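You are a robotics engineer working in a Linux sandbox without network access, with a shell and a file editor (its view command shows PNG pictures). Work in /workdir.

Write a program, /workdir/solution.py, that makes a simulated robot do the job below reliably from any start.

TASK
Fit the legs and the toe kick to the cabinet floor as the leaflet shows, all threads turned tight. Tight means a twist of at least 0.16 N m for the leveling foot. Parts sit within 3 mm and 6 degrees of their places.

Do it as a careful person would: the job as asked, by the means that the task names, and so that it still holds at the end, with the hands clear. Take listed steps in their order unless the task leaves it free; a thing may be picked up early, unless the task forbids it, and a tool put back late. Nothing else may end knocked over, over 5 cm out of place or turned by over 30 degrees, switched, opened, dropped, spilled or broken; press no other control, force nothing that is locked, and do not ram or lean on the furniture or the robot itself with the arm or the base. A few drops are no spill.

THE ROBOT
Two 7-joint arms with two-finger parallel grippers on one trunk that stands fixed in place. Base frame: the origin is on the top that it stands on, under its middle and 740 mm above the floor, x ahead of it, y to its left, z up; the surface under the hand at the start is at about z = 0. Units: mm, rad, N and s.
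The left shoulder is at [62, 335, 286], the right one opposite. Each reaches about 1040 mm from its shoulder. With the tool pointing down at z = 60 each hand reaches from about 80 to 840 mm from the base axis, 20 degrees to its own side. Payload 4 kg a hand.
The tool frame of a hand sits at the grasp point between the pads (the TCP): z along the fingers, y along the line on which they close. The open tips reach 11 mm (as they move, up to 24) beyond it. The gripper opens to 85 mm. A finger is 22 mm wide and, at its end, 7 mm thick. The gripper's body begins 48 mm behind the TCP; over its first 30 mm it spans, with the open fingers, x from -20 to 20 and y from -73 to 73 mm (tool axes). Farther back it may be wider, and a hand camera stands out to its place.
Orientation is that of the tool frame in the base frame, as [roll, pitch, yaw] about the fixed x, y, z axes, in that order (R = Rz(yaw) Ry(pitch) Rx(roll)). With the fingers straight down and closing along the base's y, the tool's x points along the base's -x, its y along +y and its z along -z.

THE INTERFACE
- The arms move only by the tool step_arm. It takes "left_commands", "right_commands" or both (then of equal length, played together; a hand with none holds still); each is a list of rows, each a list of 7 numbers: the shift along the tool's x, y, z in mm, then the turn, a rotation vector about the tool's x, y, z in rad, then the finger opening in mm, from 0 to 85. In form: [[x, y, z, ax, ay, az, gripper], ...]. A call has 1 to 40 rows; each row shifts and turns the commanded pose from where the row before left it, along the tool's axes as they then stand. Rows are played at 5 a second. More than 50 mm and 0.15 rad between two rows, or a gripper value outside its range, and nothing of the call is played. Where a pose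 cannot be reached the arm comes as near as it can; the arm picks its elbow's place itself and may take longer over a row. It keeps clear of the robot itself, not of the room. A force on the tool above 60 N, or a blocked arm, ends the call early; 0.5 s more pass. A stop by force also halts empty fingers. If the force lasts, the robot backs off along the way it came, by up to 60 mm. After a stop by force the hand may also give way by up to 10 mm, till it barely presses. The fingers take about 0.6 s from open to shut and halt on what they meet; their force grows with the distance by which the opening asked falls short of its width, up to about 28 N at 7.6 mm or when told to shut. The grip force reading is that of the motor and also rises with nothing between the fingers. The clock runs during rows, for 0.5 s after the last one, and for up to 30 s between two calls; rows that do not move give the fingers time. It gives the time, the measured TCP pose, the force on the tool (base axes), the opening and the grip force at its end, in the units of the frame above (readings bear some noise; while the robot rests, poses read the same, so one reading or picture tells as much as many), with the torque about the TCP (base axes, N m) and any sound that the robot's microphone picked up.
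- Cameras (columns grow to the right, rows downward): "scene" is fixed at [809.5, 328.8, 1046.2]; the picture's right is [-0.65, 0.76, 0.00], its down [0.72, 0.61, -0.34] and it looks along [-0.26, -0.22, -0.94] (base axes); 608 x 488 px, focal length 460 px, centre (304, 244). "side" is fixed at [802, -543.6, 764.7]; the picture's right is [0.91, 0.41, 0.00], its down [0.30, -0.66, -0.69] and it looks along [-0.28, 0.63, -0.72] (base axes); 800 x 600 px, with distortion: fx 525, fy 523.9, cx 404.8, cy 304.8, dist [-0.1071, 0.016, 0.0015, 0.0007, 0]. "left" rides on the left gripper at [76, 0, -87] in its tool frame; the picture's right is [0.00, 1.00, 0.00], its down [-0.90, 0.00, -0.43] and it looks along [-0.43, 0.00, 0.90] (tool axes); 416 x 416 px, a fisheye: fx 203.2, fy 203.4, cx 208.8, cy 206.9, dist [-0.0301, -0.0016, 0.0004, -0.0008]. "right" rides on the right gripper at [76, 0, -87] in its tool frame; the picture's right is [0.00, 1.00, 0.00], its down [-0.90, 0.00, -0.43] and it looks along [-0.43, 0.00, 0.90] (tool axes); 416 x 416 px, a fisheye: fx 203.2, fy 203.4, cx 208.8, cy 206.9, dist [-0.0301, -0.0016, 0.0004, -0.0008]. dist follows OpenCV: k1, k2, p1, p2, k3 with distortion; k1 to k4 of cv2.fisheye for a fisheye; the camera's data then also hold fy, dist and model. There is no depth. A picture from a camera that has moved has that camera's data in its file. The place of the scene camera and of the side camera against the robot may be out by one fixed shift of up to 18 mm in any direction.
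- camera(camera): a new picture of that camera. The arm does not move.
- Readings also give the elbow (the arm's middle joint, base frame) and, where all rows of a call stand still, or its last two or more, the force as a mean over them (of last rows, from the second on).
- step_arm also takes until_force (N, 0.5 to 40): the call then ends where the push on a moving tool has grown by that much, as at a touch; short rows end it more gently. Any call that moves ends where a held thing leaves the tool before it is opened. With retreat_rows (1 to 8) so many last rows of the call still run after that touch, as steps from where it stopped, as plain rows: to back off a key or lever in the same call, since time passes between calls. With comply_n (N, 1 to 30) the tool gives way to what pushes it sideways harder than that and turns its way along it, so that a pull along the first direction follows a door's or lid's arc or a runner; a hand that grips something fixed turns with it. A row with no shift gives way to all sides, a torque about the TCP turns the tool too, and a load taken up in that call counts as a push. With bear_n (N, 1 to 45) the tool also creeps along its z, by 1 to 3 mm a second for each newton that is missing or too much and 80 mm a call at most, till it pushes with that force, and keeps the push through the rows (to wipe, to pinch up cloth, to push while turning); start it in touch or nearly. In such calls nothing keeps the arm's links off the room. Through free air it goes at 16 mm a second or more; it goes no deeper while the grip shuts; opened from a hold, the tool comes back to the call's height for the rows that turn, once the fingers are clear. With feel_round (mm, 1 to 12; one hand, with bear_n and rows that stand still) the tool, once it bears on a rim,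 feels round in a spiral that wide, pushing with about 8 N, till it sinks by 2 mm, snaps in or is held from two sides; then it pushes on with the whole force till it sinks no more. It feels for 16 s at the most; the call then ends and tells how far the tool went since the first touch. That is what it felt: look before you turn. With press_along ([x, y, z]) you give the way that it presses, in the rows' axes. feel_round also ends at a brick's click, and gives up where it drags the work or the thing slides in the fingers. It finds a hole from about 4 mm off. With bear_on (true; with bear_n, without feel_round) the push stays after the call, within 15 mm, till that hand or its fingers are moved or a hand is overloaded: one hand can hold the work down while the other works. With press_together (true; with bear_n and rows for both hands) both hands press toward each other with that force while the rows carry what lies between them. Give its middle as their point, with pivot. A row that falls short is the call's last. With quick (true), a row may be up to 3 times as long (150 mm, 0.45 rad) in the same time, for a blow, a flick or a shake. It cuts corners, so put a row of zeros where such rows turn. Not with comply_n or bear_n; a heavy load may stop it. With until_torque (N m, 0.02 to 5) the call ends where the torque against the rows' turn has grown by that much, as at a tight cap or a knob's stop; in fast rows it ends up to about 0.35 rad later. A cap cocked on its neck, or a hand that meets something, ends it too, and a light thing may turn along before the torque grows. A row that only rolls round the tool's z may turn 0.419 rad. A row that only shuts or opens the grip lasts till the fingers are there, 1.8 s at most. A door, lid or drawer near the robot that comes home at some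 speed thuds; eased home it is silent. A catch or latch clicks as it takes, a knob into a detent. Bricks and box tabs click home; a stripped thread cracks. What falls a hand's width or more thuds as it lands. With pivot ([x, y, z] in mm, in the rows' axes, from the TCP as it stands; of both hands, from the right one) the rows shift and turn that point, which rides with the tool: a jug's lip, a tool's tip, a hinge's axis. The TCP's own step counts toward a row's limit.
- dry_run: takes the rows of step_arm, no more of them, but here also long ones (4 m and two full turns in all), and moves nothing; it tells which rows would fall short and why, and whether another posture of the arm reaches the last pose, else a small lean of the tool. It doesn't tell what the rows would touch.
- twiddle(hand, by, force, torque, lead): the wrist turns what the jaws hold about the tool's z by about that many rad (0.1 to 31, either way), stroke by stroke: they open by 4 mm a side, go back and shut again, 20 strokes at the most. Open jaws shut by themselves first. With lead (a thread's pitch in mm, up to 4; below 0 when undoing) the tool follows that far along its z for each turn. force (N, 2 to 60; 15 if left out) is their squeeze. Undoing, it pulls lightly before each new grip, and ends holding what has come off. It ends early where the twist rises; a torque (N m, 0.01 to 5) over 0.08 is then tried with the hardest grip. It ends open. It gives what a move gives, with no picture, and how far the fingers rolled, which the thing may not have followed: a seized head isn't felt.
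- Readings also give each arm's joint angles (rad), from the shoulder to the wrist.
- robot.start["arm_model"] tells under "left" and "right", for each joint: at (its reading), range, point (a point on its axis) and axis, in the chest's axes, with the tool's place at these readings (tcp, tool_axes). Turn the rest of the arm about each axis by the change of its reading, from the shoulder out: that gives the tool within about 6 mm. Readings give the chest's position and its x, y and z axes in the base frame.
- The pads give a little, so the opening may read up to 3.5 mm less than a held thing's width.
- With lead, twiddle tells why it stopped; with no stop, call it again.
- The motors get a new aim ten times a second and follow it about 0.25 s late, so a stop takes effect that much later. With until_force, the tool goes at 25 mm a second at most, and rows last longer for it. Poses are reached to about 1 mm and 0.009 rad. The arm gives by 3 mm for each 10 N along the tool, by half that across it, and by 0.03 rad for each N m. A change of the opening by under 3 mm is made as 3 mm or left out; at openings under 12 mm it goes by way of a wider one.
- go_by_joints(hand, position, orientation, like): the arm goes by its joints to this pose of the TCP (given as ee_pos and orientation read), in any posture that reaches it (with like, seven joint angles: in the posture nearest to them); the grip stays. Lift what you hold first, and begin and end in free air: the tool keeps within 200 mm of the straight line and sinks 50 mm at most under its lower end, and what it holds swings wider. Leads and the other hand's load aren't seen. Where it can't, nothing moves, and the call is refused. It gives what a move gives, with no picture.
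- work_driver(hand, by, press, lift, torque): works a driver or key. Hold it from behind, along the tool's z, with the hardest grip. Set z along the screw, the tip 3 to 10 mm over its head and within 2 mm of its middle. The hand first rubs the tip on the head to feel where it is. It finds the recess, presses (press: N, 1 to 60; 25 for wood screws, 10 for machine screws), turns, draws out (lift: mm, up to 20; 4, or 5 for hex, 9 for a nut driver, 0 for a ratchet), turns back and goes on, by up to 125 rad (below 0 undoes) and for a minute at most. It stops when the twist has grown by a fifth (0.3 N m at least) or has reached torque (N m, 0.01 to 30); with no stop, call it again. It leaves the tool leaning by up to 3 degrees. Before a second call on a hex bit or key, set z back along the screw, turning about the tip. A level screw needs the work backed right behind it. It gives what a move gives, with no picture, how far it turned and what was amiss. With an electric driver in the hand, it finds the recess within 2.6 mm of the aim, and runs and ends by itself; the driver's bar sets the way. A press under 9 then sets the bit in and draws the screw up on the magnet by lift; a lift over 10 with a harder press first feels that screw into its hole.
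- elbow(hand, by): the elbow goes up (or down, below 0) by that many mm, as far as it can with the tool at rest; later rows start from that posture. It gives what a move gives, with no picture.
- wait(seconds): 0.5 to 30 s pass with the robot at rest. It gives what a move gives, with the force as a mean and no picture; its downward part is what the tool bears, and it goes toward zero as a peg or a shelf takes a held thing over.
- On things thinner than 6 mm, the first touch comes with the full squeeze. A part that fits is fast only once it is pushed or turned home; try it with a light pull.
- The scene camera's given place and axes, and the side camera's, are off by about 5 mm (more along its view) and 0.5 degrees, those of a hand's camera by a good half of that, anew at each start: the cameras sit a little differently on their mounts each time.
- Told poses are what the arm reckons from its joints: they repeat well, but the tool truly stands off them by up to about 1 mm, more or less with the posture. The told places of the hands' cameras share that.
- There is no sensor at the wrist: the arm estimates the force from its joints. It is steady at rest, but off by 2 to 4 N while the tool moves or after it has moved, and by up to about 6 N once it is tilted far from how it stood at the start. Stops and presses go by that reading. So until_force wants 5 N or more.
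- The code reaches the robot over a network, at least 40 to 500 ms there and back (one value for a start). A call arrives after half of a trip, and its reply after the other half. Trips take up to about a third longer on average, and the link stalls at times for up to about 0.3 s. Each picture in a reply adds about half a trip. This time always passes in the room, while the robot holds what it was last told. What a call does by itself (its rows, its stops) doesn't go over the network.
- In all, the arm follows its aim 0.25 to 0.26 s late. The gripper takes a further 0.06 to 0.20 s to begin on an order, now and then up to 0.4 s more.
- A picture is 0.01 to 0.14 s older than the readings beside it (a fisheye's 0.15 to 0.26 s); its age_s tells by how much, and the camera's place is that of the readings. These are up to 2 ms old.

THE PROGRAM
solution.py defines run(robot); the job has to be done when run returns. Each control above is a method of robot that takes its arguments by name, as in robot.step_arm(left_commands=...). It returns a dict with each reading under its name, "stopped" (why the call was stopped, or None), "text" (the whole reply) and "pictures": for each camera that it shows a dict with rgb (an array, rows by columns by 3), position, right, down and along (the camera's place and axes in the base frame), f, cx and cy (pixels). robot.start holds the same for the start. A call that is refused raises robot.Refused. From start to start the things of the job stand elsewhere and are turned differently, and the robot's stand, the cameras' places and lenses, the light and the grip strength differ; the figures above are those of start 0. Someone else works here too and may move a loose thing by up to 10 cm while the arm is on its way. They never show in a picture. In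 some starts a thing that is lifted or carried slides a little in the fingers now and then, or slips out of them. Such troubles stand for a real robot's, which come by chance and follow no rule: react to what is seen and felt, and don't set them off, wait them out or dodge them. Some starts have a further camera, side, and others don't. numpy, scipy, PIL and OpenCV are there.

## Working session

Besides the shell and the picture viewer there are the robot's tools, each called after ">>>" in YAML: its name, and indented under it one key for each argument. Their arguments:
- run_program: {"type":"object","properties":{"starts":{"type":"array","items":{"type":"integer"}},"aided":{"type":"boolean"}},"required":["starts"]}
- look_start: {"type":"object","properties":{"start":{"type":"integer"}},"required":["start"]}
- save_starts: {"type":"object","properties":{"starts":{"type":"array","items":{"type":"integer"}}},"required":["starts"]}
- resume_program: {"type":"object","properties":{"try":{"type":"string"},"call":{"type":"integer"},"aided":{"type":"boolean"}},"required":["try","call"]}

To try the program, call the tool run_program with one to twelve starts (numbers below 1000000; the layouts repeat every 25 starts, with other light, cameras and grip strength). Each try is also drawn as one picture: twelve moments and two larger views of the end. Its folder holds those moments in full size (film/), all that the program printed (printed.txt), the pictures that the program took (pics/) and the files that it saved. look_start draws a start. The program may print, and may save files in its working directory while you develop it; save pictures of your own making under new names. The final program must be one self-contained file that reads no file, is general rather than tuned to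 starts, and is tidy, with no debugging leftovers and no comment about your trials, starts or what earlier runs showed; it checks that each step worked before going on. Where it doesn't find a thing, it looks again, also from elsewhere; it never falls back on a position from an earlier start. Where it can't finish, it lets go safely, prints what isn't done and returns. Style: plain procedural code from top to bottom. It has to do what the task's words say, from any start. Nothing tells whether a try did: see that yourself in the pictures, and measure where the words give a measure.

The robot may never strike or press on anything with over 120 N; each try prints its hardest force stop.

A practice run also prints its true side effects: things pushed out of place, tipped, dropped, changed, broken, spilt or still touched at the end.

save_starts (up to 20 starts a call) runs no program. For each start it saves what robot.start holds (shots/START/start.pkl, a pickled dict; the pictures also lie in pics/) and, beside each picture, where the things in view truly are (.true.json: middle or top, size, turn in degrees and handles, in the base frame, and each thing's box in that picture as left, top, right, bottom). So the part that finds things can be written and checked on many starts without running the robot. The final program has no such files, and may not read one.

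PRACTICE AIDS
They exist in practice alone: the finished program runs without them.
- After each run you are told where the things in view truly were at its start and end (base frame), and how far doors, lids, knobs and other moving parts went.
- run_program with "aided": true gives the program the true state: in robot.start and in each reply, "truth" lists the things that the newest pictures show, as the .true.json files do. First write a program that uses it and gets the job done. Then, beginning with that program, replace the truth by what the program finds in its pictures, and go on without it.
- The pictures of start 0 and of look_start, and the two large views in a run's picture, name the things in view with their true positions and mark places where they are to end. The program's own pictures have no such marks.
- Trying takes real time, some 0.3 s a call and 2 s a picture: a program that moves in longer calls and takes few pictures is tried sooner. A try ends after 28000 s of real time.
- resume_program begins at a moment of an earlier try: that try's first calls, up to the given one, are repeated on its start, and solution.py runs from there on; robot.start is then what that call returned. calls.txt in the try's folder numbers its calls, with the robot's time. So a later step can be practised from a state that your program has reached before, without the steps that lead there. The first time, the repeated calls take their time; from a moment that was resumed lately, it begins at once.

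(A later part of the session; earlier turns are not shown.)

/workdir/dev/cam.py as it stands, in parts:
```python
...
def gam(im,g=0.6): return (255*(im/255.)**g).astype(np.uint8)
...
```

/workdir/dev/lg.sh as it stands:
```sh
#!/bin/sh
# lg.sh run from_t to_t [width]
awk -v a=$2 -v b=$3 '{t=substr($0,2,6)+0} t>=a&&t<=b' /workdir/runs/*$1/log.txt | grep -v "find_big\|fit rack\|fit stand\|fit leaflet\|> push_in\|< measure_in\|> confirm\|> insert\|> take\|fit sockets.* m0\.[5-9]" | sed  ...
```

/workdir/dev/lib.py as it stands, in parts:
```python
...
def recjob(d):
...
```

>>> run_program:
  starts: [25,26,28,39,44,45,36,43,49,52,33,34]
  aided: true

```text
start 25: the program ran to its end; ended at 1286 s after 421 calls; force stops 0; side effects: none; picture: runs/022_start25/film.png
truly, at the start (base frame, mm): cabinet floor middle [521.0, 7.0, 23.0], turned 94.0 degrees; leg tube middle [360.0, -251.0, 45.0], turned 4.0 degrees; leg tube middle [619.0, -199.0, 45.0], turned 101.0 degrees; leg tube middle [465.0, -315.0, 49.0], turned 90.0 degrees; leg tube middle [644.0, -323.0, 45.0], turned -86.0 degrees; toe kick ring middle [598.0, 440.0, 44.0], turned 90.0 degrees; toe kick ring middle [513.0, 440.0, 44.0], turned 90.0 degrees; toe kick board middle [385.0, 345.0, 77.0], turned 90.0 degrees; leveling foot middle [586.0, 557.0, 21.0], turned -37.0 degrees; leveling foot middle [232.0, 374.0, 21.0], turned 169.0 degrees; leveling foot middle [415.0, 553.0, 21.0], turned -152.0 degrees; leveling foot middle [515.0, 355.0, 27.0], turned 90.0 degrees; leg stand middle [510.0, -270.0, 10.0], turned 90.0 degrees; foot rack middle [500.0, 355.0, 26.0], turned 90.0 degrees; cabinet leg leaflet middle [195.0, 48.0, 133.0], turned 93.0 degrees
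truly, at the end (base frame, mm): cabinet floor middle [520.0, 6.0, 23.0], turned 94.0 degrees; leg tube middle [457.0, -104.0, 63.0], turned 4.0 degrees; leg tube middle [584.0, 116.0, 63.0], turned 93.0 degrees; leg tube middle [600.0, -93.0, 63.0], turned 93.0 degrees; leg tube middle [440.0, 105.0, 63.0], turned 3.0 degrees; toe kick ring middle [591.0, 117.0, 50.0], turned 94.0 degrees; toe kick ring middle [608.0, -92.0, 50.0], turned 95.0 degrees; toe kick board middle [630.0, 15.0, 61.0], turned 95.0 degrees; leveling foot middle [600.0, -93.0, 101.0], turned -56.0 degrees; leveling foot middle [440.0, 105.0, 101.0], turned -162.0 degrees; leveling foot middle [457.0, -104.0, 101.0], turned 48.0 degrees; leveling foot middle [584.0, 116.0, 101.0], turned 75.0 degrees; foot rack middle [500.0, 355.0, 26.0], turned 90.0 degrees; leg stand middle [510.0, -270.0, 10.0], turned 90.0 degrees
time 1285.5 calls 421 cpu 87

start 26: the program ran to its end; ended at 1449 s after 525 calls; force stops 0; side effects: none; picture: runs/022_start26/film.png
truly, at the start (base frame, mm): cabinet floor middle [495.0, -43.0, 23.0], turned 91.0 degrees; leg tube middle [649.0, -337.0, 45.0], turned 153.0 degrees; leg tube middle [676.0, -230.0, 45.0], turned -59.0 degrees; leg tube middle [465.0, -365.0, 49.0], turned 90.0 degrees; leg tube middle [329.0, -394.0, 16.0], turned 96.0 degrees; toe kick ring middle [598.0, 390.0, 44.0], turned 90.0 degrees; toe kick ring middle [513.0, 390.0, 44.0], turned 90.0 degrees; toe kick board middle [385.0, 295.0, 77.0], turned 90.0 degrees; leveling foot middle [661.0, 210.0, 26.0], turned -167.0 degrees; leveling foot middle [527.0, 470.0, 21.0], turned -2.0 degrees; leveling foot middle [320.0, 247.0, 18.0], turned 73.0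 degrees; leveling foot middle [515.0, 305.0, 27.0], turned 90.0 degrees; foot rack middle [500.0, 305.0, 26.0], turned 90.0 degrees; cabinet leg leaflet middle [203.0, -50.0, 133.0], turned 89.0 degrees; leg stand middle [510.0, -320.0, 10.0], turned 90.0 degrees
truly, at the end (base frame, mm): cabinet floor middle [495.0, -43.0, 23.0], turned 91.0 degrees; leg tube middle [422.0, 61.0, 63.0], turned -89.0 degrees; leg tube middle [566.0, 63.0, 63.0], turned -89.0 degrees; leg tube middle [569.0, -147.0, 63.0], turned 180.0 degrees; leg tube middle [425.0, -150.0, 63.0], turned -179.0 degrees; toe kick ring middle [576.0, -147.0, 50.0], turned 90.0 degrees; toe kick ring middle [573.0, 63.0, 50.0], turned 91.0 degrees; toe kick board middle [385.0, 295.0, 77.0], turned 90.0 degrees; leveling foot middle [569.0, -147.0, 101.0], turned 136.0 degrees; leveling foot middle [425.0, -150.0, 101.0], turned -160.0 degrees; leveling foot middle [319.0, 252.0, 18.0], turned 74.0 degrees; leveling foot middle [566.0, 63.0, 101.0], turned 73.0 degrees; foot rack middle [500.0, 305.0, 26.0], turned 90.0 degrees; leg stand middle [510.0, -320.0, 10.0], turned 90.0 degrees
Not done: foot 2
Not done: board 0
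time 1448.7 calls 525 cpu 251

start 28: the program ran to its end; ended at 1258 s after 431 calls; force stops 0; side effects: none; picture: runs/022_start28/film.png
truly, at the start (base frame, mm): cabinet floor middle [519.0, -45.0, 23.0], turned 90.0 degrees; leg tube middle [355.0, -313.0, 45.0], turned -60.0 degrees; leg tube middle [653.0, -328.0, 45.0], turned -78.0 degrees; leg tube middle [465.0, -365.0, 49.0], turned 90.0 degrees; leg tube middle [604.0, -487.0, 45.0], turned 141.0 degrees; toe kick ring middle [597.0, 390.0, 44.0], turned 90.0 degrees; toe kick ring middle [512.0, 390.0, 44.0], turned 90.0 degrees; toe kick board middle [385.0, 295.0, 77.0], turned 90.0 degrees; leveling foot middle [307.0, 337.0, 24.0], turned 83.0 degrees; leveling foot middle [600.0, 305.0, 27.0], turned 90.0 degrees; leveling foot middle [218.0, 272.0, 21.0], turned -136.0 degrees; leveling foot middle [515.0, 305.0, 27.0], turned 90.0 degrees; cabinet leg leaflet middle [205.0, -36.0, 133.0], turned 92.0 degrees; foot rack middle [500.0, 305.0, 26.0], turned 90.0 degrees; leg stand middle [510.0, -320.0, 10.0], turned 90.0 degrees
truly, at the end (base frame, mm): cabinet floor middle [519.0, -45.0, 23.0], turned 90.0 degrees; leg tube middle [448.0, -151.0, 63.0], turned -91.0 degrees; leg tube middle [446.0, 59.0, 63.0], turned 0.0 degrees; leg tube middle [592.0, -150.0, 63.0], turned 89.0 degrees; leg tube middle [590.0, 60.0, 63.0], turned 89.0 degrees; toe kick ring middle [598.0, -150.0, 50.0], turned 90.0 degrees; toe kick ring middle [598.0, 60.0, 50.0], turned 90.0 degrees; toe kick board middle [629.0, -45.0, 61.0], turned 90.0 degrees; leveling foot middle [446.0, 59.0, 101.0], turned -59.0 degrees; leveling foot middle [592.0, -150.0, 101.0], turned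 105.0 degrees; leveling foot middle [590.0, 60.0, 101.0], turned 133.0 degrees; leveling foot middle [448.0, -151.0, 101.0], turned 88.0 degrees; foot rack middle [500.0, 305.0, 26.0], turned 90.0 degrees; leg stand middle [510.0, -320.0, 10.0], turned 90.0 degrees
time 1257.8 calls 431 cpu 125

start 39: the program ran to its end; ended at 1711 s after 566 calls; force stops 0; side effects: none; picture: runs/022_start39/film.png
truly, at the start (base frame, mm): cabinet floor middle [510.0, -20.0, 23.0], turned 90.0 degrees; leg tube middle [637.0, -306.0, 45.0], turned 11.0 degrees; leg tube middle [676.0, -224.0, 45.0], turned 80.0 degrees; leg tube middle [461.0, -343.0, 49.0], turned 94.0 degrees; leg tube middle [679.0, 16.0, 45.0], turned 13.0 degrees; toe kick ring middle [597.0, 390.0, 44.0], turned 90.0 degrees; toe kick ring middle [512.0, 390.0, 44.0], turned 90.0 degrees; toe kick board middle [385.0, 295.0, 77.0], turned 90.0 degrees; leveling foot middle [541.0, 519.0, 21.0], turned -162.0 degrees; leveling foot middle [600.0, 305.0, 27.0], turned 90.0 degrees; leveling foot middle [315.0, 249.0, 24.0], turned -96.0 degrees; leveling foot middle [515.0, 305.0, 27.0], turned 90.0 degrees; leg stand middle [503.0, -295.0, 10.0], turned 94.0 degrees; cabinet leg leaflet middle [199.0, -48.0, 133.0], turned 80.0 degrees; foot rack middle [500.0, 305.0, 26.0], turned 90.0 degrees
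truly, at the end (base frame, mm): cabinet floor middle [511.0, -20.0, 23.0], turned 90.0 degrees; leg tube middle [439.0, 85.0, 63.0], turned 0.0 degrees; leg tube middle [583.0, 85.0, 63.0], turned 90.0 degrees; leg tube middle [438.0, -125.0, 63.0], turned 179.0 degrees; leg tube middle [582.0, -125.0, 63.0], turned -90.0 degrees; toe kick ring middle [591.0, 85.0, 50.0], turned 90.0 degrees; toe kick ring middle [589.0, -125.0, 50.0], turned 89.0 degrees; toe kick board middle [385.0, 295.0, 77.0], turned 90.0 degrees; leveling foot middle [582.0, -125.0, 101.0], turned -168.0 degrees; leveling foot middle [583.0, 85.0, 101.0], turned 72.0 degrees; leveling foot middle [511.0, -21.0, 39.0], turned -17.0 degrees; leveling foot middle [438.0, -125.0, 101.0], turned 74.0 degrees; foot rack middle [500.0, 305.0, 26.0], turned 90.0 degrees; leg stand middle [503.0, -295.0, 10.0], turned 94.0 degrees
Not done: foot 2
Not done: board 0
time 1711.4 calls 566 cpu 469

start 44: the program ran to its end; ended at 1505 s after 482 calls; force stops 0; side effects: none; picture: runs/022_start44/film.png
truly, at the start (base frame, mm): cabinet floor middle [500.0, 19.0, 23.0], turned 90.0 degrees; leg tube middle [252.0, -237.0, 45.0], turned 158.0 degrees; leg tube middle [277.0, -333.0, 45.0], turned -17.0 degrees; leg tube middle [465.0, -315.0, 49.0], turned 90.0 degrees; leg tube middle [655.0, -233.0, 45.0], turned -37.0 degrees; toe kick ring middle [598.0, 440.0, 44.0], turned 90.0 degrees; toe kick ring middle [513.0, 440.0, 44.0], turned 90.0 degrees; toe kick board middle [385.0, 345.0, 77.0], turned 90.0 degrees; leveling foot middle [508.0, 564.0, 21.0], turned -52.0 degrees; leveling foot middle [689.0, 380.0, 24.0], turned -87.0 degrees; leveling foot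 middle [307.0, 286.0, 24.0], turned -100.0 degrees; leveling foot middle [515.0, 355.0, 27.0], turned 90.0 degrees; foot rack middle [500.0, 355.0, 26.0], turned 90.0 degrees; leg stand middle [510.0, -270.0, 10.0], turned 90.0 degrees; cabinet leg leaflet middle [182.0, 46.0, 133.0], turned 92.0 degrees
truly, at the end (base frame, mm): cabinet floor middle [500.0, 19.0, 23.0], turned 90.0 degrees; leg tube middle [428.0, -86.0, 63.0], turned 180.0 degrees; leg tube middle [573.0, -86.0, 63.0], turned 0.0 degrees; leg tube middle [428.0, 123.0, 63.0], turned 180.0 degrees; leg tube middle [572.0, 124.0, 63.0], turned -90.0 degrees; toe kick ring middle [580.0, 124.0, 50.0], turned 90.0 degrees; toe kick ring middle [581.0, -86.0, 50.0], turned 90.0 degrees; toe kick board middle [612.0, 19.0, 61.0], turned 90.0 degrees; leveling foot middle [428.0, -86.0, 101.0], turned -165.0 degrees; leveling foot middle [572.0, 124.0, 101.0], turned -90.0 degrees; leveling foot middle [428.0, 123.0, 101.0], turned -90.0 degrees; leveling foot middle [573.0, -86.0, 101.0], turned 46.0 degrees; foot rack middle [500.0, 355.0, 26.0], turned 90.0 degrees; leg stand middle [510.0, -270.0, 10.0], turned 90.0 degrees
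time 1504.8 calls 482 cpu 227

start 45: the program ran to its end; ended at 1602 s after 544 calls; force stops 0; side effects: none; picture: runs/022_start45/film.png
truly, at the start (base frame, mm): cabinet floor middle [523.0, -28.0, 23.0], turned 86.0 degrees; leg tube middle [659.0, -224.0, 45.0], turned 161.0 degrees; leg tube middle [325.0, -264.0, 45.0], turned 77.0 degrees; leg tube middle [469.0, -370.0, 49.0], turned 85.0 degrees; leg tube middle [658.0, -315.0, 45.0], turned 98.0 degrees; toe kick ring middle [592.0, 395.0, 44.0], turned 91.0 degrees; toe kick ring middle [507.0, 393.0, 44.0], turned 91.0 degrees; toe kick board middle [381.0, 296.0, 77.0], turned 91.0 degrees; leveling foot middle [319.0, 284.0, 18.0], turned 84.0 degrees; leveling foot middle [596.0, 310.0, 27.0], turned 91.0 degrees; leveling foot middle [512.0, 223.0, 27.0], turned 91.0 degrees; leveling foot middle [511.0, 308.0, 27.0], turned 91.0 degrees; foot rack middle [496.0, 308.0, 26.0], turned 91.0 degrees; leg stand middle [518.0, -329.0, 10.0], turned 85.0 degrees; cabinet leg leaflet middle [188.0, -5.0, 133.0], turned 86.0 degrees
truly, at the end (base frame, mm): cabinet floor middle [523.0, -29.0, 23.0], turned 86.0 degrees; leg tube middle [602.0, 71.0, 63.0], turned 176.0 degrees; leg tube middle [443.0, -128.0, 63.0], turned 87.0 degrees; leg tube middle [587.0, -138.0, 63.0], turned 176.0 degrees; leg tube middle [459.0, 81.0, 63.0], turned 177.0 degrees; toe kick ring middle [594.0, -139.0, 51.0], turned 86.0 degrees; toe kick ring middle [610.0, 70.0, 50.0], turned 85.0 degrees; toe kick board middle [633.0, -36.0, 62.0], turned 85.0 degrees; leveling foot middle [459.0, 81.0, 101.0], turned 55.0 degrees; leveling foot middle [587.0, -138.0, 101.0], turned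 115.0 degrees; leveling foot middle [602.0, 71.0, 101.0], turned 70.0 degrees; leveling foot middle [443.0, -128.0, 101.0], turned 87.0 degrees; foot rack middle [496.0, 308.0, 26.0], turned 91.0 degrees; leg stand middle [517.0, -329.0, 10.0], turned 85.0 degrees
time 1601.7 calls 544 cpu 136

start 36: the program ran to its end; ended at 1177 s after 443 calls; force stops 0; side effects: none; picture: runs/022_start36/film.png
truly, at the start (base frame, mm): cabinet floor middle [437.0, -34.0, 23.0], turned 92.0 degrees; leg tube middle [605.0, -277.0, 45.0], turned 32.0 degrees; leg tube middle [627.0, -132.0, 45.0], turned 91.0 degrees; leg tube middle [415.0, -365.0, 49.0], turned 90.0 degrees; leg tube middle [323.0, -376.0, 45.0], turned 105.0 degrees; toe kick ring middle [547.0, 390.0, 44.0], turned 90.0 degrees; toe kick ring middle [462.0, 390.0, 44.0], turned 90.0 degrees; toe kick board middle [335.0, 295.0, 77.0], turned 90.0 degrees; leveling foot middle [207.0, 271.0, 21.0], turned 158.0 degrees; leveling foot middle [550.0, 305.0, 27.0], turned 90.0 degrees; leveling foot middle [465.0, 220.0, 27.0], turned 90.0 degrees; leveling foot middle [465.0, 305.0, 27.0], turned 90.0 degrees; foot rack middle [450.0, 305.0, 26.0], turned 90.0 degrees; leg stand middle [460.0, -320.0, 10.0], turned 90.0 degrees; cabinet leg leaflet middle [165.0, -23.0, 133.0], turned 90.0 degrees
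truly, at the end (base frame, mm): cabinet floor middle [437.0, -34.0, 23.0], turned 92.0 degrees; leg tube middle [361.0, 68.0, 63.0], turned 91.0 degrees; leg tube middle [505.0, 73.0, 63.0], turned 91.0 degrees; leg tube middle [512.0, -137.0, 63.0], turned -178.0 degrees; leg tube middle [368.0, -141.0, 63.0], turned 93.0 degrees; toe kick ring middle [513.0, 74.0, 50.0], turned 92.0 degrees; toe kick ring middle [520.0, -136.0, 50.0], turned 92.0 degrees; toe kick board middle [548.0, -29.0, 61.0], turned 92.0 degrees; leveling foot middle [361.0, 68.0, 101.0], turned 136.0 degrees; leveling foot middle [512.0, -137.0, 101.0], turned 76.0 degrees; leveling foot middle [368.0, -141.0, 101.0], turned -57.0 degrees; leveling foot middle [505.0, 73.0, 101.0], turned 76.0 degrees; foot rack middle [450.0, 305.0, 26.0], turned 90.0 degrees; leg stand middle [460.0, -320.0, 10.0], turned 90.0 degrees
Not done: board 0
time 1177.1 calls 443 cpu 91

start 43: the program ran to its end; ended at 1239 s after 460 calls; force stops 0; side effects: none; picture: runs/022_start43/film.png
truly, at the start (base frame, mm): cabinet floor middle [499.0, -51.0, 23.0], turned 91.0 degrees; leg tube middle [655.0, -260.0, 45.0], turned -58.0 degrees; leg tube middle [567.0, -494.0, 45.0], turned 14.0 degrees; leg tube middle [465.0, -365.0, 49.0], turned 90.0 degrees; leg tube middle [239.0, -274.0, 45.0], turned 10.0 degrees; toe kick ring middle [591.0, 389.0, 44.0], turned 90.0 degrees; toe kick ring middle [506.0, 389.0, 44.0], turned 90.0 degrees; toe kick board middle [378.0, 295.0, 77.0], turned 90.0 degrees; leveling foot middle [485.0, 529.0, 21.0], turned 166.0 degrees; leveling foot middle [695.0, 184.0, 21.0], turned -131.0 degrees; leveling foot middle [507.0, 219.0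, 27.0], turned 90.0 degrees; leveling foot middle [508.0, 304.0, 27.0], turned 90.0 degrees; foot rack middle [493.0, 304.0, 26.0], turned 90.0 degrees; leg stand middle [510.0, -320.0, 10.0], turned 90.0 degrees; cabinet leg leaflet middle [186.0, -18.0, 133.0], turned 88.0 degrees
truly, at the end (base frame, mm): cabinet floor middle [499.0, -51.0, 23.0], turned 91.0 degrees; leg tube middle [425.0, 53.0, 63.0], turned 1.0 degrees; leg tube middle [569.0, 56.0, 63.0], turned 91.0 degrees; leg tube middle [574.0, -154.0, 63.0], turned -179.0 degrees; leg tube middle [430.0, -157.0, 63.0], turned 0.0 degrees; toe kick ring middle [580.0, -153.0, 50.0], turned 91.0 degrees; toe kick ring middle [577.0, 57.0, 50.0], turned 91.0 degrees; toe kick board middle [610.0, -47.0, 61.0], turned 91.0 degrees; leveling foot middle [574.0, -154.0, 101.0], turned 167.0 degrees; leveling foot middle [430.0, -157.0, 101.0], turned 152.0 degrees; leveling foot middle [425.0, 53.0, 101.0], turned 75.0 degrees; leveling foot middle [569.0, 56.0, 101.0], turned 76.0 degrees; foot rack middle [493.0, 304.0, 26.0], turned 90.0 degrees; leg stand middle [510.0, -320.0, 10.0], turned 90.0 degrees
time 1239.3 calls 460 cpu 88

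start 49: the program ran to its end; ended at 1459 s after 522 calls; force stops 0; side effects: lg leg1 on the floor; picture: runs/022_start49/film.png
truly, at the start (base frame, mm): cabinet floor middle [482.0, 12.0, 23.0], turned 85.0 degrees; leg tube middle [255.0, -394.0, 45.0], turned 120.0 degrees; leg tube middle [589.0, -268.0, 45.0], turned -160.0 degrees; leg tube middle [415.0, -315.0, 49.0], turned 90.0 degrees; leg tube middle [463.0, -477.0, 45.0], turned -178.0 degrees; toe kick ring middle [548.0, 440.0, 44.0], turned 90.0 degrees; toe kick ring middle [463.0, 440.0, 44.0], turned 90.0 degrees; toe kick board middle [335.0, 345.0, 77.0], turned 90.0 degrees; leveling foot middle [550.0, 270.0, 27.0], turned 90.0 degrees; leveling foot middle [442.0, 551.0, 21.0], turned -169.0 degrees; leveling foot middle [179.0, 293.0, 21.0], turned -24.0 degrees; leveling foot middle [465.0, 355.0, 27.0], turned 90.0 degrees; foot rack middle [450.0, 355.0, 26.0], turned 90.0 degrees; cabinet leg leaflet middle [169.0, -2.0, 133.0], turned 93.0 degrees; leg stand middle [460.0, -270.0, 10.0], turned 90.0 degrees
truly, at the end (base frame, mm): cabinet floor middle [483.0, 12.0, 23.0], turned 85.0 degrees; leg tube middle [545.0, -100.0, 63.0], turned 85.0 degrees; leg tube middle [938.0, -347.0, -724.0], turned -114.0 degrees; leg tube middle [420.0, 123.0, 63.0], turned -94.0 degrees; leg tube middle [564.0, 110.0, 63.0], turned -95.0 degrees; toe kick ring middle [548.0, 440.0, 44.0], turned 90.0 degrees; toe kick ring middle [463.0, 440.0, 44.0], turned 90.0 degrees; toe kick board middle [335.0, 345.0, 77.0], turned 90.0 degrees; leveling foot middle [550.0, 270.0, 27.0], turned 90.0 degrees; leveling foot middle [442.0, 551.0, 21.0], turned -169.0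 degrees; leveling foot middle [179.0, 293.0, 21.0], turned -24.0 degrees; leveling foot middle [465.0, 355.0, 27.0], turned 90.0 degrees; foot rack middle [450.0, 355.0, 26.0], turned 90.0 degrees; leg stand middle [460.0, -270.0, 10.0], turned 90.0 degrees
Not done: tube 3
Not done: ring 1
Not done: ring 0
Not done: foot 1
Not done: foot 3
Not done: foot 0
Not done: foot 2
Not done: board 0
time 1458.5 calls 522 cpu 543

start 52: the program ran to its end; ended at 1112 s after 412 calls; force stops 0; side effects: none; picture: runs/022_start52/film.png
truly, at the start (base frame, mm): cabinet floor middle [462.0, 11.0, 23.0], turned 91.0 degrees; leg tube middle [211.0, -316.0, 45.0], turned -72.0 degrees; leg tube middle [617.0, -249.0, 45.0], turned -176.0 degrees; leg tube middle [420.0, -302.0, 49.0], turned 90.0 degrees; leg tube middle [354.0, -396.0, 45.0], turned 11.0 degrees; toe kick ring middle [548.0, 440.0, 44.0], turned 90.0 degrees; toe kick ring middle [463.0, 440.0, 44.0], turned 90.0 degrees; toe kick board middle [335.0, 345.0, 77.0], turned 90.0 degrees; leveling foot middle [233.0, 347.0, 21.0], turned 81.0 degrees; leveling foot middle [483.0, 526.0, 21.0], turned -3.0 degrees; leveling foot middle [583.0, 568.0, 21.0], turned -86.0 degrees; leveling foot middle [465.0, 355.0, 27.0], turned 90.0 degrees; cabinet leg leaflet middle [181.0, -8.0, 133.0], turned 86.0 degrees; foot rack middle [450.0, 355.0, 26.0], turned 90.0 degrees; leg stand middle [464.0, -257.0, 10.0], turned 90.0 degrees
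truly, at the end (base frame, mm): cabinet floor middle [462.0, 11.0, 23.0], turned 91.0 degrees; leg tube middle [391.0, -94.0, 63.0], turned -90.0 degrees; leg tube middle [532.0, 117.0, 63.0], turned -90.0 degrees; leg tube middle [389.0, 116.0, 63.0], turned -180.0 degrees; leg tube middle [535.0, -93.0, 63.0], turned -1.0 degrees; toe kick ring middle [542.0, -93.0, 50.0], turned 90.0 degrees; toe kick ring middle [541.0, 117.0, 50.0], turned 91.0 degrees; toe kick board middle [572.0, 13.0, 61.0], turned 90.0 degrees; leveling foot middle [389.0, 116.0, 101.0], turned 32.0 degrees; leveling foot middle [535.0, -93.0, 101.0], turned -16.0 degrees; leveling foot middle [391.0, -94.0, 101.0], turned 120.0 degrees; leveling foot middle [532.0, 117.0, 101.0], turned 75.0 degrees; foot rack middle [450.0, 355.0, 26.0], turned 90.0 degrees; leg stand middle [464.0, -257.0, 10.0], turned 90.0 degrees
time 1112.0 calls 412 cpu 89

start 33: the program ran to its end; ended at 1240 s after 458 calls; force stops 0; side effects: none; picture: runs/022_start33/film.png
truly, at the start (base frame, mm): cabinet floor middle [484.0, -28.0, 23.0], turned 91.0 degrees; leg tube middle [355.0, -386.0, 45.0], turned -56.0 degrees; leg tube middle [648.0, -242.0, 45.0], turned 169.0 degrees; leg tube middle [465.0, -365.0, 49.0], turned 90.0 degrees; leg tube middle [587.0, -488.0, 45.0], turned 99.0 degrees; toe kick ring middle [597.0, 390.0, 44.0], turned 90.0 degrees; toe kick ring middle [512.0, 390.0, 44.0], turned 90.0 degrees; toe kick board middle [385.0, 295.0, 77.0], turned 90.0 degrees; leveling foot middle [430.0, 519.0, 21.0], turned -20.0 degrees; leveling foot middle [663.0, 326.0, 25.0], turned 18.0 degrees; leveling foot middle [289.0, 275.0, 21.0], turned 112.0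 degrees; leveling foot middle [515.0, 305.0, 27.0], turned 90.0 degrees; foot rack middle [500.0, 305.0, 26.0], turned 90.0 degrees; cabinet leg leaflet middle [207.0, -30.0, 133.0], turned 92.0 degrees; leg stand middle [510.0, -320.0, 10.0], turned 90.0 degrees
truly, at the end (base frame, mm): cabinet floor middle [484.0, -28.0, 23.0], turned 91.0 degrees; leg tube middle [413.0, -134.0, 63.0], turned -88.0 degrees; leg tube middle [555.0, 78.0, 63.0], turned 91.0 degrees; leg tube middle [557.0, -132.0, 63.0], turned 91.0 degrees; leg tube middle [411.0, 76.0, 63.0], turned 179.0 degrees; toe kick ring middle [565.0, -133.0, 50.0], turned 90.0 degrees; toe kick ring middle [563.0, 77.0, 50.0], turned 90.0 degrees; toe kick board middle [595.0, -28.0, 61.0], turned 91.0 degrees; leveling foot middle [413.0, -134.0, 101.0], turned -134.0 degrees; leveling foot middle [557.0, -132.0, 101.0], turned -74.0 degrees; leveling foot middle [411.0, 76.0, 101.0], turned 105.0 degrees; leveling foot middle [555.0, 78.0, 101.0], turned 75.0 degrees; foot rack middle [500.0, 305.0, 26.0], turned 90.0 degrees; leg stand middle [510.0, -320.0, 10.0], turned 90.0 degrees
time 1239.9 calls 458 cpu 90

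start 34: the program ran to its end; ended at 1324 s after 516 calls; force stops 0; side effects: none; picture: runs/022_start34/film.png
truly, at the start (base frame, mm): cabinet floor middle [510.0, 30.0, 23.0], turned 90.0 degrees; leg tube middle [482.0, -151.0, 45.0], turned -174.0 degrees; leg tube middle [555.0, -225.0, 49.0], turned 90.0 degrees; leg tube middle [465.0, -315.0, 49.0], turned 90.0 degrees; leg tube middle [650.0, -195.0, 45.0], turned 61.0 degrees; toe kick ring middle [598.0, 440.0, 44.0], turned 90.0 degrees; toe kick ring middle [513.0, 440.0, 44.0], turned 90.0 degrees; toe kick board middle [385.0, 345.0, 77.0], turned 90.0 degrees; leveling foot middle [600.0, 270.0, 27.0], turned 90.0 degrees; leveling foot middle [565.0, 555.0, 21.0], turned 158.0 degrees; leveling foot middle [515.0, 270.0, 27.0], turned 90.0 degrees; leveling foot middle [515.0, 355.0, 27.0], turned 90.0 degrees; foot rack middle [500.0, 355.0, 26.0], turned 90.0 degrees; cabinet leg leaflet middle [206.0, -7.0, 133.0], turned 84.0 degrees; leg stand middle [510.0, -270.0, 10.0], turned 90.0 degrees
truly, at the end (base frame, mm): cabinet floor middle [510.0, 30.0, 23.0], turned 90.0 degrees; leg tube middle [582.0, 135.0, 63.0], turned -90.0 degrees; leg tube middle [438.0, -75.0, 63.0], turned -1.0 degrees; leg tube middle [582.0, -75.0, 63.0], turned -180.0 degrees; leg tube middle [438.0, 135.0, 63.0], turned 90.0 degrees; toe kick ring middle [590.0, 135.0, 50.0], turned 90.0 degrees; toe kick ring middle [590.0, -75.0, 50.0], turned 90.0 degrees; toe kick board middle [621.0, 30.0, 61.0], turned 90.0 degrees; leveling foot middle [582.0, 135.0, 101.0], turned 74.0 degrees; leveling foot middle [438.0, -75.0, 101.0], turned 42.0 degrees; leveling foot middle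 [582.0, -75.0, 101.0], turned 75.0 degrees; leveling foot middle [438.0, 135.0, 101.0], turned 76.0 degrees; foot rack middle [500.0, 355.0, 26.0], turned 90.0 degrees; leg stand middle [510.0, -270.0, 10.0], turned 90.0 degrees
Not done: board 0
time 1324.2 calls 516 cpu 89
```

```bash
cd /workdir; cat > dev/ev.sh <<'E'
#!/bin/sh
# notable events of runs
for d in /workdir/runs/$1_*; do echo "== $(basename $d)"; grep -E "left the tool|REFUSED|TRAVEL FAILED|< take => False|< insert => False|< confirm => False|hang_board => False|> survey|> search_near|> lay_down|> set_down|thud|crack|Traceback" $d/log.txt | sed 's/  */ /g; s/; the commanded.*//' | grep -v "TRAVEL FAILED.*left the tool" | tail -n +2 | cut -c1-${2:-110} | head -${3:-14}; done
E
chmod +x dev/ev.sh; dev/ev.sh 022
```

```text
== 022_start25
[ 492.6 #202] * step_arm left {} p [588.2 438.7 122.6] F [ 0.8 1.3 -0.5] w 0.0 dt1.9 stopped in row 6 (left ha
[ 503.4 #208] > search_near left ring(589.4 439.2 97.0|y0.0 t2.2) [view view]
== 022_start26
[ 341.3 #150] > lay_down tube(375.1 -391.3 96.0|y-77.0 t90.7) plan<right w32 o56 cost8.2 lean105>
[ 349.7 #154] > set_down tube(387.3 -24.7 103.6|y67.8 t89.8) plan<right w32 o56 cost8.2 lean105> (386.9 -22.4 
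[ 389.9 #169] > lay_down tube(386.1 -24.7 114.2|y72.3 t90.6) plan<right w32 o56 cost6.5 lean90>
[ 392.1 #171] > set_down tube(403.0 -6.4 104.1|y42.5 t89.9) plan<right w32 o56 cost6.5 lean90> (403.3 -5.9 33.
[ 528.3 #244] > search_near left ring(505.3 391.7 34.0|y0.0 t1.3) [view view]
[1402.6 #507] > set_down foot(437.7 33.3 142.9|y-134.0 t1.1) plan<right w48 o72 cost8.3 lean45> (338.6 248.6 8
[1431.9 #519] > search_near right foot(338.9 248.8 14.4|y-80.9 t60.7) [view view]
== 022_start28
[1001.8 #341] > lay_down foot(329.2 335.6 103.9|y-96.9 t89.1) plan<left w48 o72 cost8.6 lean105>
[1009.0 #345] > set_down foot(559.2 494.1 77.2|y178.6 t60.4) plan<left w48 o72 cost8.6 lean105> (560.0 491.6 8
[1030.0 #356] > search_near left foot(559.5 492.4 7.6|y179.5 t60.6) [view view]
== 022_start33
== 022_start34
[ 332.8 #133] > set_down tube(579.2 129.8 39.5|y87.3 t0.9) plan<right w32 o56 cost1.2 lean10> (553.5 -224.1 4.
== 022_start36
[ 364.5 #176] > search_near left ring(540.7 391.2 33.6|y-0.1 t0.8) [view view]
[1149.7 #435] > search_near right board(556.0 -24.2 17.9|y2.3 t2.7) [view view]
== 022_start39
[ 479.6 #197] > set_down tube(589.7 -123.1 39.5|y87.5 t0.7) plan<left w32 o56 cost1.2 lean10> (679.6 17.2 1.0|
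[1158.9 #402] > lay_down foot(336.6 247.4 104.9|y-99.4 t89.0) plan<left w48 o72 cost7.6 lean90>
[1166.7 #406] > set_down foot(579.3 8.8 92.3|y-4.8 t72.8) plan<left w48 o72 cost7.6 lean90> (580.3 -0.2 26.2|y
[1186.2 #415] > search_near left foot(581.0 0.5 55.5|y-3.5 t62.0) [view view]
[1252.3 #426] > survey 
[1358.5 #461] > survey 
[1556.0 #517] > lay_down foot(582.9 -74.6 140.5|y-6.4 t175.9) plan<right w19 o43 cost20.6 lean135>
[1562.5 #521] > set_down foot(440.1 -19.8 129.0|y-104.4 t178.7) plan<right w19 o43 cost20.6 lean135> (440.1 -1
[1628.2 #538] > lay_down foot(438.2 -19.7 138.6|y-84.2 t179.5) plan<right w19 o43 cost22.2 lean135>
[1631.8 #540] > set_down foot(509.3 -21.1 130.0|y-164.1 t178.7) plan<right w19 o43 cost22.2 lean135> (510.1 -1
== 022_start43
== 022_start44
[ 875.9 #302] > lay_down foot(669.0 380.5 104.7|y98.0 t89.0) plan<left w48 o72 cost5.6 lean90>
[ 886.9 #306] > set_down foot(561.0 3.5 94.7|y154.4 t61.2) plan<left w48 o72 cost5.6 lean90> (560.7 3.5 26.2|y
[1124.5 #363] > lay_down foot(328.6 282.8 105.6|y-99.0 t89.7) plan<left w48 o72 cost8.8 lean105>
[1124.5 #363] TRAVEL FAILED left (435.2 -451.9 103.1|y101.9 t133.2) no free way
[1124.5 #363] > set_down foot(328.6 282.8 105.6|y-99.0 t89.7) plan<left w48 o72 cost8.8 lean105> (329.0 283.4 
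[1236.3 #395] > lay_down foot(329.4 284.0 104.9|y-101.2 t90.3) plan<left w48 o72 cost9.9 lean105>
[1243.3 #399] > set_down foot(440.8 36.0 96.6|y-31.2 t59.8) plan<left w48 o72 cost9.9 lean105> (440.4 35.7 26.
== 022_start45
[1140.7 #376] > lay_down foot(336.7 284.6 85.1|y-87.1 t60.2) plan<right w48 o72 cost8.2 lean60>
[1153.5 #380] > set_down foot(435.2 -23.9 99.0|y92.3 t61.5) plan<right w48 o72 cost8.2 lean60> (436.0 -23.6 26
[1192.9 #399] * go_by_joints right {} p [468.5 18.4 151. ] F [ 1.4 -0.5 1.2] w 0.0 dt3.1 stopped (right hand):
[1203.3 #405] > search_near right foot(448.4 5.3 111.4|y120.3 t39.2) [view view]
== 022_start49
[ 215.3 #77] * step_arm right {} p [ 588.8 -268.4 153.7] F [ 0.9 1.8 -1.2] w 0.0 dt2.1 stopped in row 7 (right
[ 216.8 #78] * step_arm right {} p [ 589.3 -268.4 153.5] F [ 1.3 1.8 -1. ] w 55.9 dt1.5 heard: thud
[ 224.8 #83] > search_near right tube(589.0 -267.9 72.7|y19.3 t0.3) [view view]
[ 238.2 #87] > survey 
[ 395.0 #144] > survey 
[ 561.0 #210] > survey 
[ 729.7 #278] > survey 
[ 822.5 #321] > survey 
[ 939.3 #359] > survey 
[1061.0 #401] > survey 
[1176.5 #437] > survey 
[1299.0 #479] > survey 
== 022_start52
[ 408.1 #201] * step_arm left {} p [455. 441.1 105.1] F [ 0.2 0.9 -0.1] w 0.0 dt1.2 stopped in row 5 (left han
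[ 418.0 #207] > search_near left ring(455.5 440.8 79.7|y-0.4 t0.8) [view view]
```

```bash
cd /workdir; dev/lg.sh 022_start36 1060 1180 150 | grep -v identify | tail -32; echo; dev/lg.sh 022_start34 1200 1330 150 | tail -42
```

```text
[1074.4 #388] < choose board 0 => [board(340.1 296.4 32.8|y0.0 t0.0) plan<left w12 o36 cost1.0 lean0> True]
[1078.9 #391] fit ring 1 (505.2 75.3 39.2|y2.5 t0.5) m0.66 d [-1. 0.7 -0.1] err[-0.3 1.7 -0.9] dyaw 0.5 tt 0
[1078.9 #391] < confirm => True
[1083.2 #395] fit ring 1 (512.4 -135.5 40.8|y2.6 t0.3) m0.67 d [-0.5 -0.2 -0.3] err[0.9 0.9 0.8] dyaw 0.6 tt 0
[1083.2 #395] < confirm => True
[1090.8 #399] fit board 1 (340.8 296.6 32.7|y-0.2 t0.1) m0.77 d [0.7 0.2 -0. ] err[1. 1.6 -1.8] dyaw -0.2 tt 0
[1098.3 #403] < take => True
[1098.3 #403] > hang_board board(341.7 296.4 112.6|y-0.2 t0.2) plan<left w12 o36 cost1.0 lean0>
[1112.3 #409] * left {'until_force': 6} p [563.3 -28.5 89.8] F [-0.8 0.1 -1.8] w 12.0 dt4.7 row 20: TOUCH
[1112.3 #409] lower 2 6 => 11.54
[1112.3 #410] fit board 1 (564.0 -28.4 18.1|y2.0 t0.0) m0.77 d [0.8 0. 0.1] err[0.3 1.4 -0.4] dyaw -0.0 tt 0
[1112.3 #410] fit hooks 1 (564.0 -28.4 18.1|y2.0 t0.0) m0.50 d [-0. 0. 0.] err[0.3 1.5 -0.4] dyaw -0.0 tt 0
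[1112.3 #410] fit hooks 1 (564.2 -32.4 18.1|y2.0 t0.0) m0.31 d [-0. 1. 0.] err[0.4 -2.6 -0.4] dyaw -0.0 tt 0
[1112.3 #410] fit hooks 1 (563.9 -23.6 18.1|y2.0 t0.0) m0.14 d [0. -0.2 0. ] err[0.1 6.2 -0.4] dyaw -0.0 tt 0
[1112.3 #410] fit hooks 1 (564.3 -37.1 18.1|y2.0 t0.0) m0.33 d [-0. 1.3 0. ] err[0.6 -7.3 -0.4] dyaw -0.0 tt 0
[1112.3 #410] fit hooks 1 (563.7 -18.8 18.1|y2.0 t0.0) m0.01 d [0. -0.4 -0. ] err[-0. 11. -0.4] dyaw -0.0 tt 0
[1112.3 #410] fit ring 1 (512.3 -135.2 40.8|y2.6 t0.3) m0.69 d [0.7 0.7 -0. ] err[0.8 1.2 0.8] dyaw 0.6 tt 0
[1117.5 #413] lower 2 6 => -0.04
[1118.9 #414] lower 2 8 => 2.06
[1118.9 #414] < push_in => 0.06
[1123.2 #417] < hang_board => True
[1127.1 #421] fit board 2 (555.2 -25.5 20.3|y2.0 t2.7) m0.51 d [3.3 2.9 2.3] err[1.2 1.8 1.6] dyaw -0.0 tt 0
[1132.0 #424] fit board 3 (555.7 -25.4 20.7|y2.0 t2.7) m0.56 d [0.6 -0.2 0.4] err[1.5 2.1 1.9] dyaw 0.0 tt 0
[1132.0 #424] < confirm => False
[1132.0 #424] > inspect left board(555.7 -25.4 20.7|y2.0 t2.7)
[1139.3 #429] refine board 2 (556.0 -24.2 17.9|y2.3 t2.7) m0.54 d [0.3 1.2 -2.8] err[1.8 3.3 -0.8] dyaw 0.3 tt 0
[1139.3 #429] > fit_part board 0
[1139.3 #429] < choose board 0 => [board(556.0 -24.2 17.9|y2.3 t2.7) plan<right w12 o36 cost0.1 lean0> True]
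[1139.3 #429] > inspect right board(556.0 -24.2 17.9|y2.3 t2.7)
[1149.7 #435] refine board 2 (558.4 -22.5 25.9|y1.5 t3.1) m0.45 d [2.4 1.8 8. ] err[3.7 5.1 7.1] dyaw -0.5 tt 0
[1149.7 #435] > search_near right board(556.0 -24.2 17.9|y2.3 t2.7) [view view]
[1168.4 #441] < choose board 0 => [None None False]

[1228.6 #449] fit hooks 1 (639.8 30.7 18.1|y0.5 t0.0) m0.34 d [-0. -0. 0.] err[1. -0.3 -0.4] dyaw 0.5 tt 0
[1228.6 #449] fit hooks 1 (639.8 25.1 18.1|y0.5 t0.0) m0.14 d [0. -0.6 -0. ] err[1.1 -5.9 -0.4] dyaw 0.5 tt 0
[1228.6 #449] fit hooks 1 (639.7 36.4 18.1|y0.5 t0.0) m0.06 d [-0. 0.6 -0. ] err[1. 5.3 -0.4] dyaw 0.5 tt 0
[1228.6 #449] fit hooks 1 (639.8 21.2 18.1|y0.5 t0.0) m0.14 d [-0. 0.5 -0. ] err[1.1 -9.9 -0.4] dyaw 0.5 tt 0
[1228.6 #449] fit hooks 1 (639.7 41.8 18.1|y0.5 t0.0) m0.02 d [-0. 1.1 -0. ] err[0.9 10.8 -0.4] dyaw 0.5 tt 0
[1228.6 #449] fit ring 1 (583.6 -75.3 40.3|y0.3 t0.4) m0.78 d [0.3 0.6 -0. ] err[2. -0.4 0.3] dyaw 0.3 tt 0
[1235.1 #453] lower 2 6 => -0.23
[1236.6 #454] lower 2 8 => 2.07
[1236.6 #454] < push_in => 0.07
[1241.2 #457] < hang_board => True
[1245.0 #461] fit board 2 (629.3 30.8 20.0|y0.6 t2.6) m0.58 d [3.2 1.2 2. ] err[2.3 -0.7 1.3] dyaw 0.6 tt 0
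[1249.7 #464] fit board 3 (630.1 31.9 19.9|y0.5 t2.4) m0.60 d [0.8 0.8 -0.1] err[2.9 1. 1.2] dyaw 0.5 tt 0
[1249.7 #464] < confirm => False
[1249.7 #464] > inspect left board(630.1 31.9 19.9|y0.5 t2.4)
[1257.0 #470] refine board 2 (626.8 30.3 21.9|y0.5 t2.1) m0.68 d [-3.3 -1.7 2. ] err[-0.3 -0.6 3.2] dyaw 0.5 tt 0
[1257.0 #470] > fit_part board 0
[1257.0 #470] < choose board 0 => [board(626.8 30.3 21.9|y0.5 t2.1) plan<left w12 o36 cost0.1 lean0> True]
[1261.8 #474] fit ring 1 (583.1 135.6 40.5|y0.4 t1.1) m0.56 d [0.2 0.3 0.1] err[0.7 0.6 0.4] dyaw 0.4 tt 0
[1261.8 #474] < confirm => True
[1266.9 #478] fit ring 1 (584.0 -75.0 40.1|y0.2 t0.5) m0.62 d [0.7 0.3 -0.2] err[1.5 -0.1 0. ] dyaw 0.2 tt 0
[1266.9 #478] < confirm => True
[1269.0 #480] fit board 1 (629.3 31.2 21.9|y0.3 t2.1) m0.71 d [2.5 0.9 0. ] err[2.2 0.3 3.2] dyaw 0.3 tt 0
[1277.0 #484] < take => True
[1277.0 #484] > hang_board board(630.8 31.8 103.3|y0.5 t2.5) plan<left w12 o36 cost0.1 lean0>
[1289.0 #491] * left {'until_force': 6} p [639. 29.9 93.7] F [-0.4 0.5 -2. ] w 12.0 dt4.0 row 17: TOUCH
[1289.0 #491] lower 2 6 => 15.97
[1289.0 #492] fit board 1 (639.5 30.0 18.2|y0.5 t0.0) m0.79 d [0.7 -0. 0.2] err[1.7 1. -0.3] dyaw 0.5 tt 0
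[1289.0 #492] fit hooks 1 (639.5 29.9 18.2|y0.5 t0.0) m0.39 d [0. -0.1 0. ] err[1.7 0.9 -0.3] dyaw 0.5 tt 0
[1289.0 #492] fit hooks 1 (639.5 27.0 18.2|y0.5 t0.0) m0.27 d [-0. 1.9 -0. ] err[1.7 -2. -0.3] dyaw 0.5 tt 0
[1289.0 #492] fit hooks 1 (639.4 35.2 18.2|y0.5 t0.0) m0.06 d [-0. 0.2 -0. ] err[1.7 6.2 -0.3] dyaw 0.5 tt 0
[1289.0 #492] fit hooks 1 (639.6 20.6 18.2|y0.5 t0.0) m0.12 d [-0. 0.6 -0. ] err[1.8 -8.4 -0.3] dyaw 0.5 tt 0
[1289.0 #492] fit hooks 1 (639.4 40.0 18.2|y0.5 t0.0) m0.00 d [0. 0. 0.] err[1.6 11. -0.3] dyaw 0.5 tt 0
[1289.0 #492] fit ring 1 (583.9 -74.9 40.1|y0.3 t0.5) m0.84 d [-0.5 0.5 0. ] err[1.4 0.1 0. ] dyaw 0.3 tt 0
[1296.5 #497] lower 2 6 => -0.79
[1297.9 #498] lower 2 8 => 2.41
[1297.9 #498] < push_in => 0.41
[1302.3 #501] < hang_board => True
[1306.0 #505] fit board 2 (630.7 31.6 19.8|y0.3 t3.2) m0.48 d [3.7 1.8 1.8] err[3.2 -0.1 1. ] dyaw 0.3 tt 0
[1310.7 #508] fit board 3 (632.8 32.8 20.6|y0.2 t4.0) m0.50 d [2. 1. 0.8] err[4.4 1.7 1.7] dyaw 0.2 tt 0
[1310.7 #508] < confirm => False
[1310.7 #508] > inspect left board(632.8 32.8 20.6|y0.2 t4.0)
[1318.0 #514] refine board 2 (633.2 33.1 19.3|y0.2 t4.0) m0.47 d [0.4 0.3 -1.3] err[4.7 2. 0.4] dyaw 0.2 tt 0
```

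```bash
cd /workdir/dev; cat > t18.py <<'E'
from lib import *
ims=[]
for run,ns in (('022_start34',(458,461,464)),('022_start36',(418,421,424))):
    job,V=recjob(run); row=[]
    for n in ns:
        v=V[n]; T=[o for o in v['truth'] if 'board' in o['name']]; F=[o for o in v['truth'] if 'cabinet floor' in o['name']]
        print(run,n,T[0] if T and n==ns[0] else '',v['tool'][:3,3])
        im=cv2.resize(gam(v['rgb'][...,::-1],0.7),None,fx=1.2,fy=1.2,interpolation=cv2.INTER_CUBIC); row.append(im)
    ims.append(np.hstack(row))
cv2.imwrite('/workdir/v.png',np.vstack(ims))
E
python3 t18.py
```

```text
022_start34 458 {'name': 'toe kick board', 'centre': [621.0, 30.0, 61.0], 'size': [300.0, 22.0, 85.0], 'yaw': 90.0, 'tilt': 0, 'foot_top_z': [18.0, 103.0]} [625.6  30.5 147. ]
022_start34 461  [605.5 164.8 181.6]
022_start34 464  [ 568.4 -112.9  167.1]
022_start36 418 {'name': 'toe kick board', 'centre': [548.0, -29.0, 61.0], 'size': [300.0, 22.0, 85.0], 'yaw': 92.0, 'tilt': 0, 'foot_top_z': [18.0, 103.0]} [551.6 -28.5 147.4]
022_start36 421  [527.6 105.8 181.1]
022_start36 424  [ 497.4 -169.8  168.1]
```

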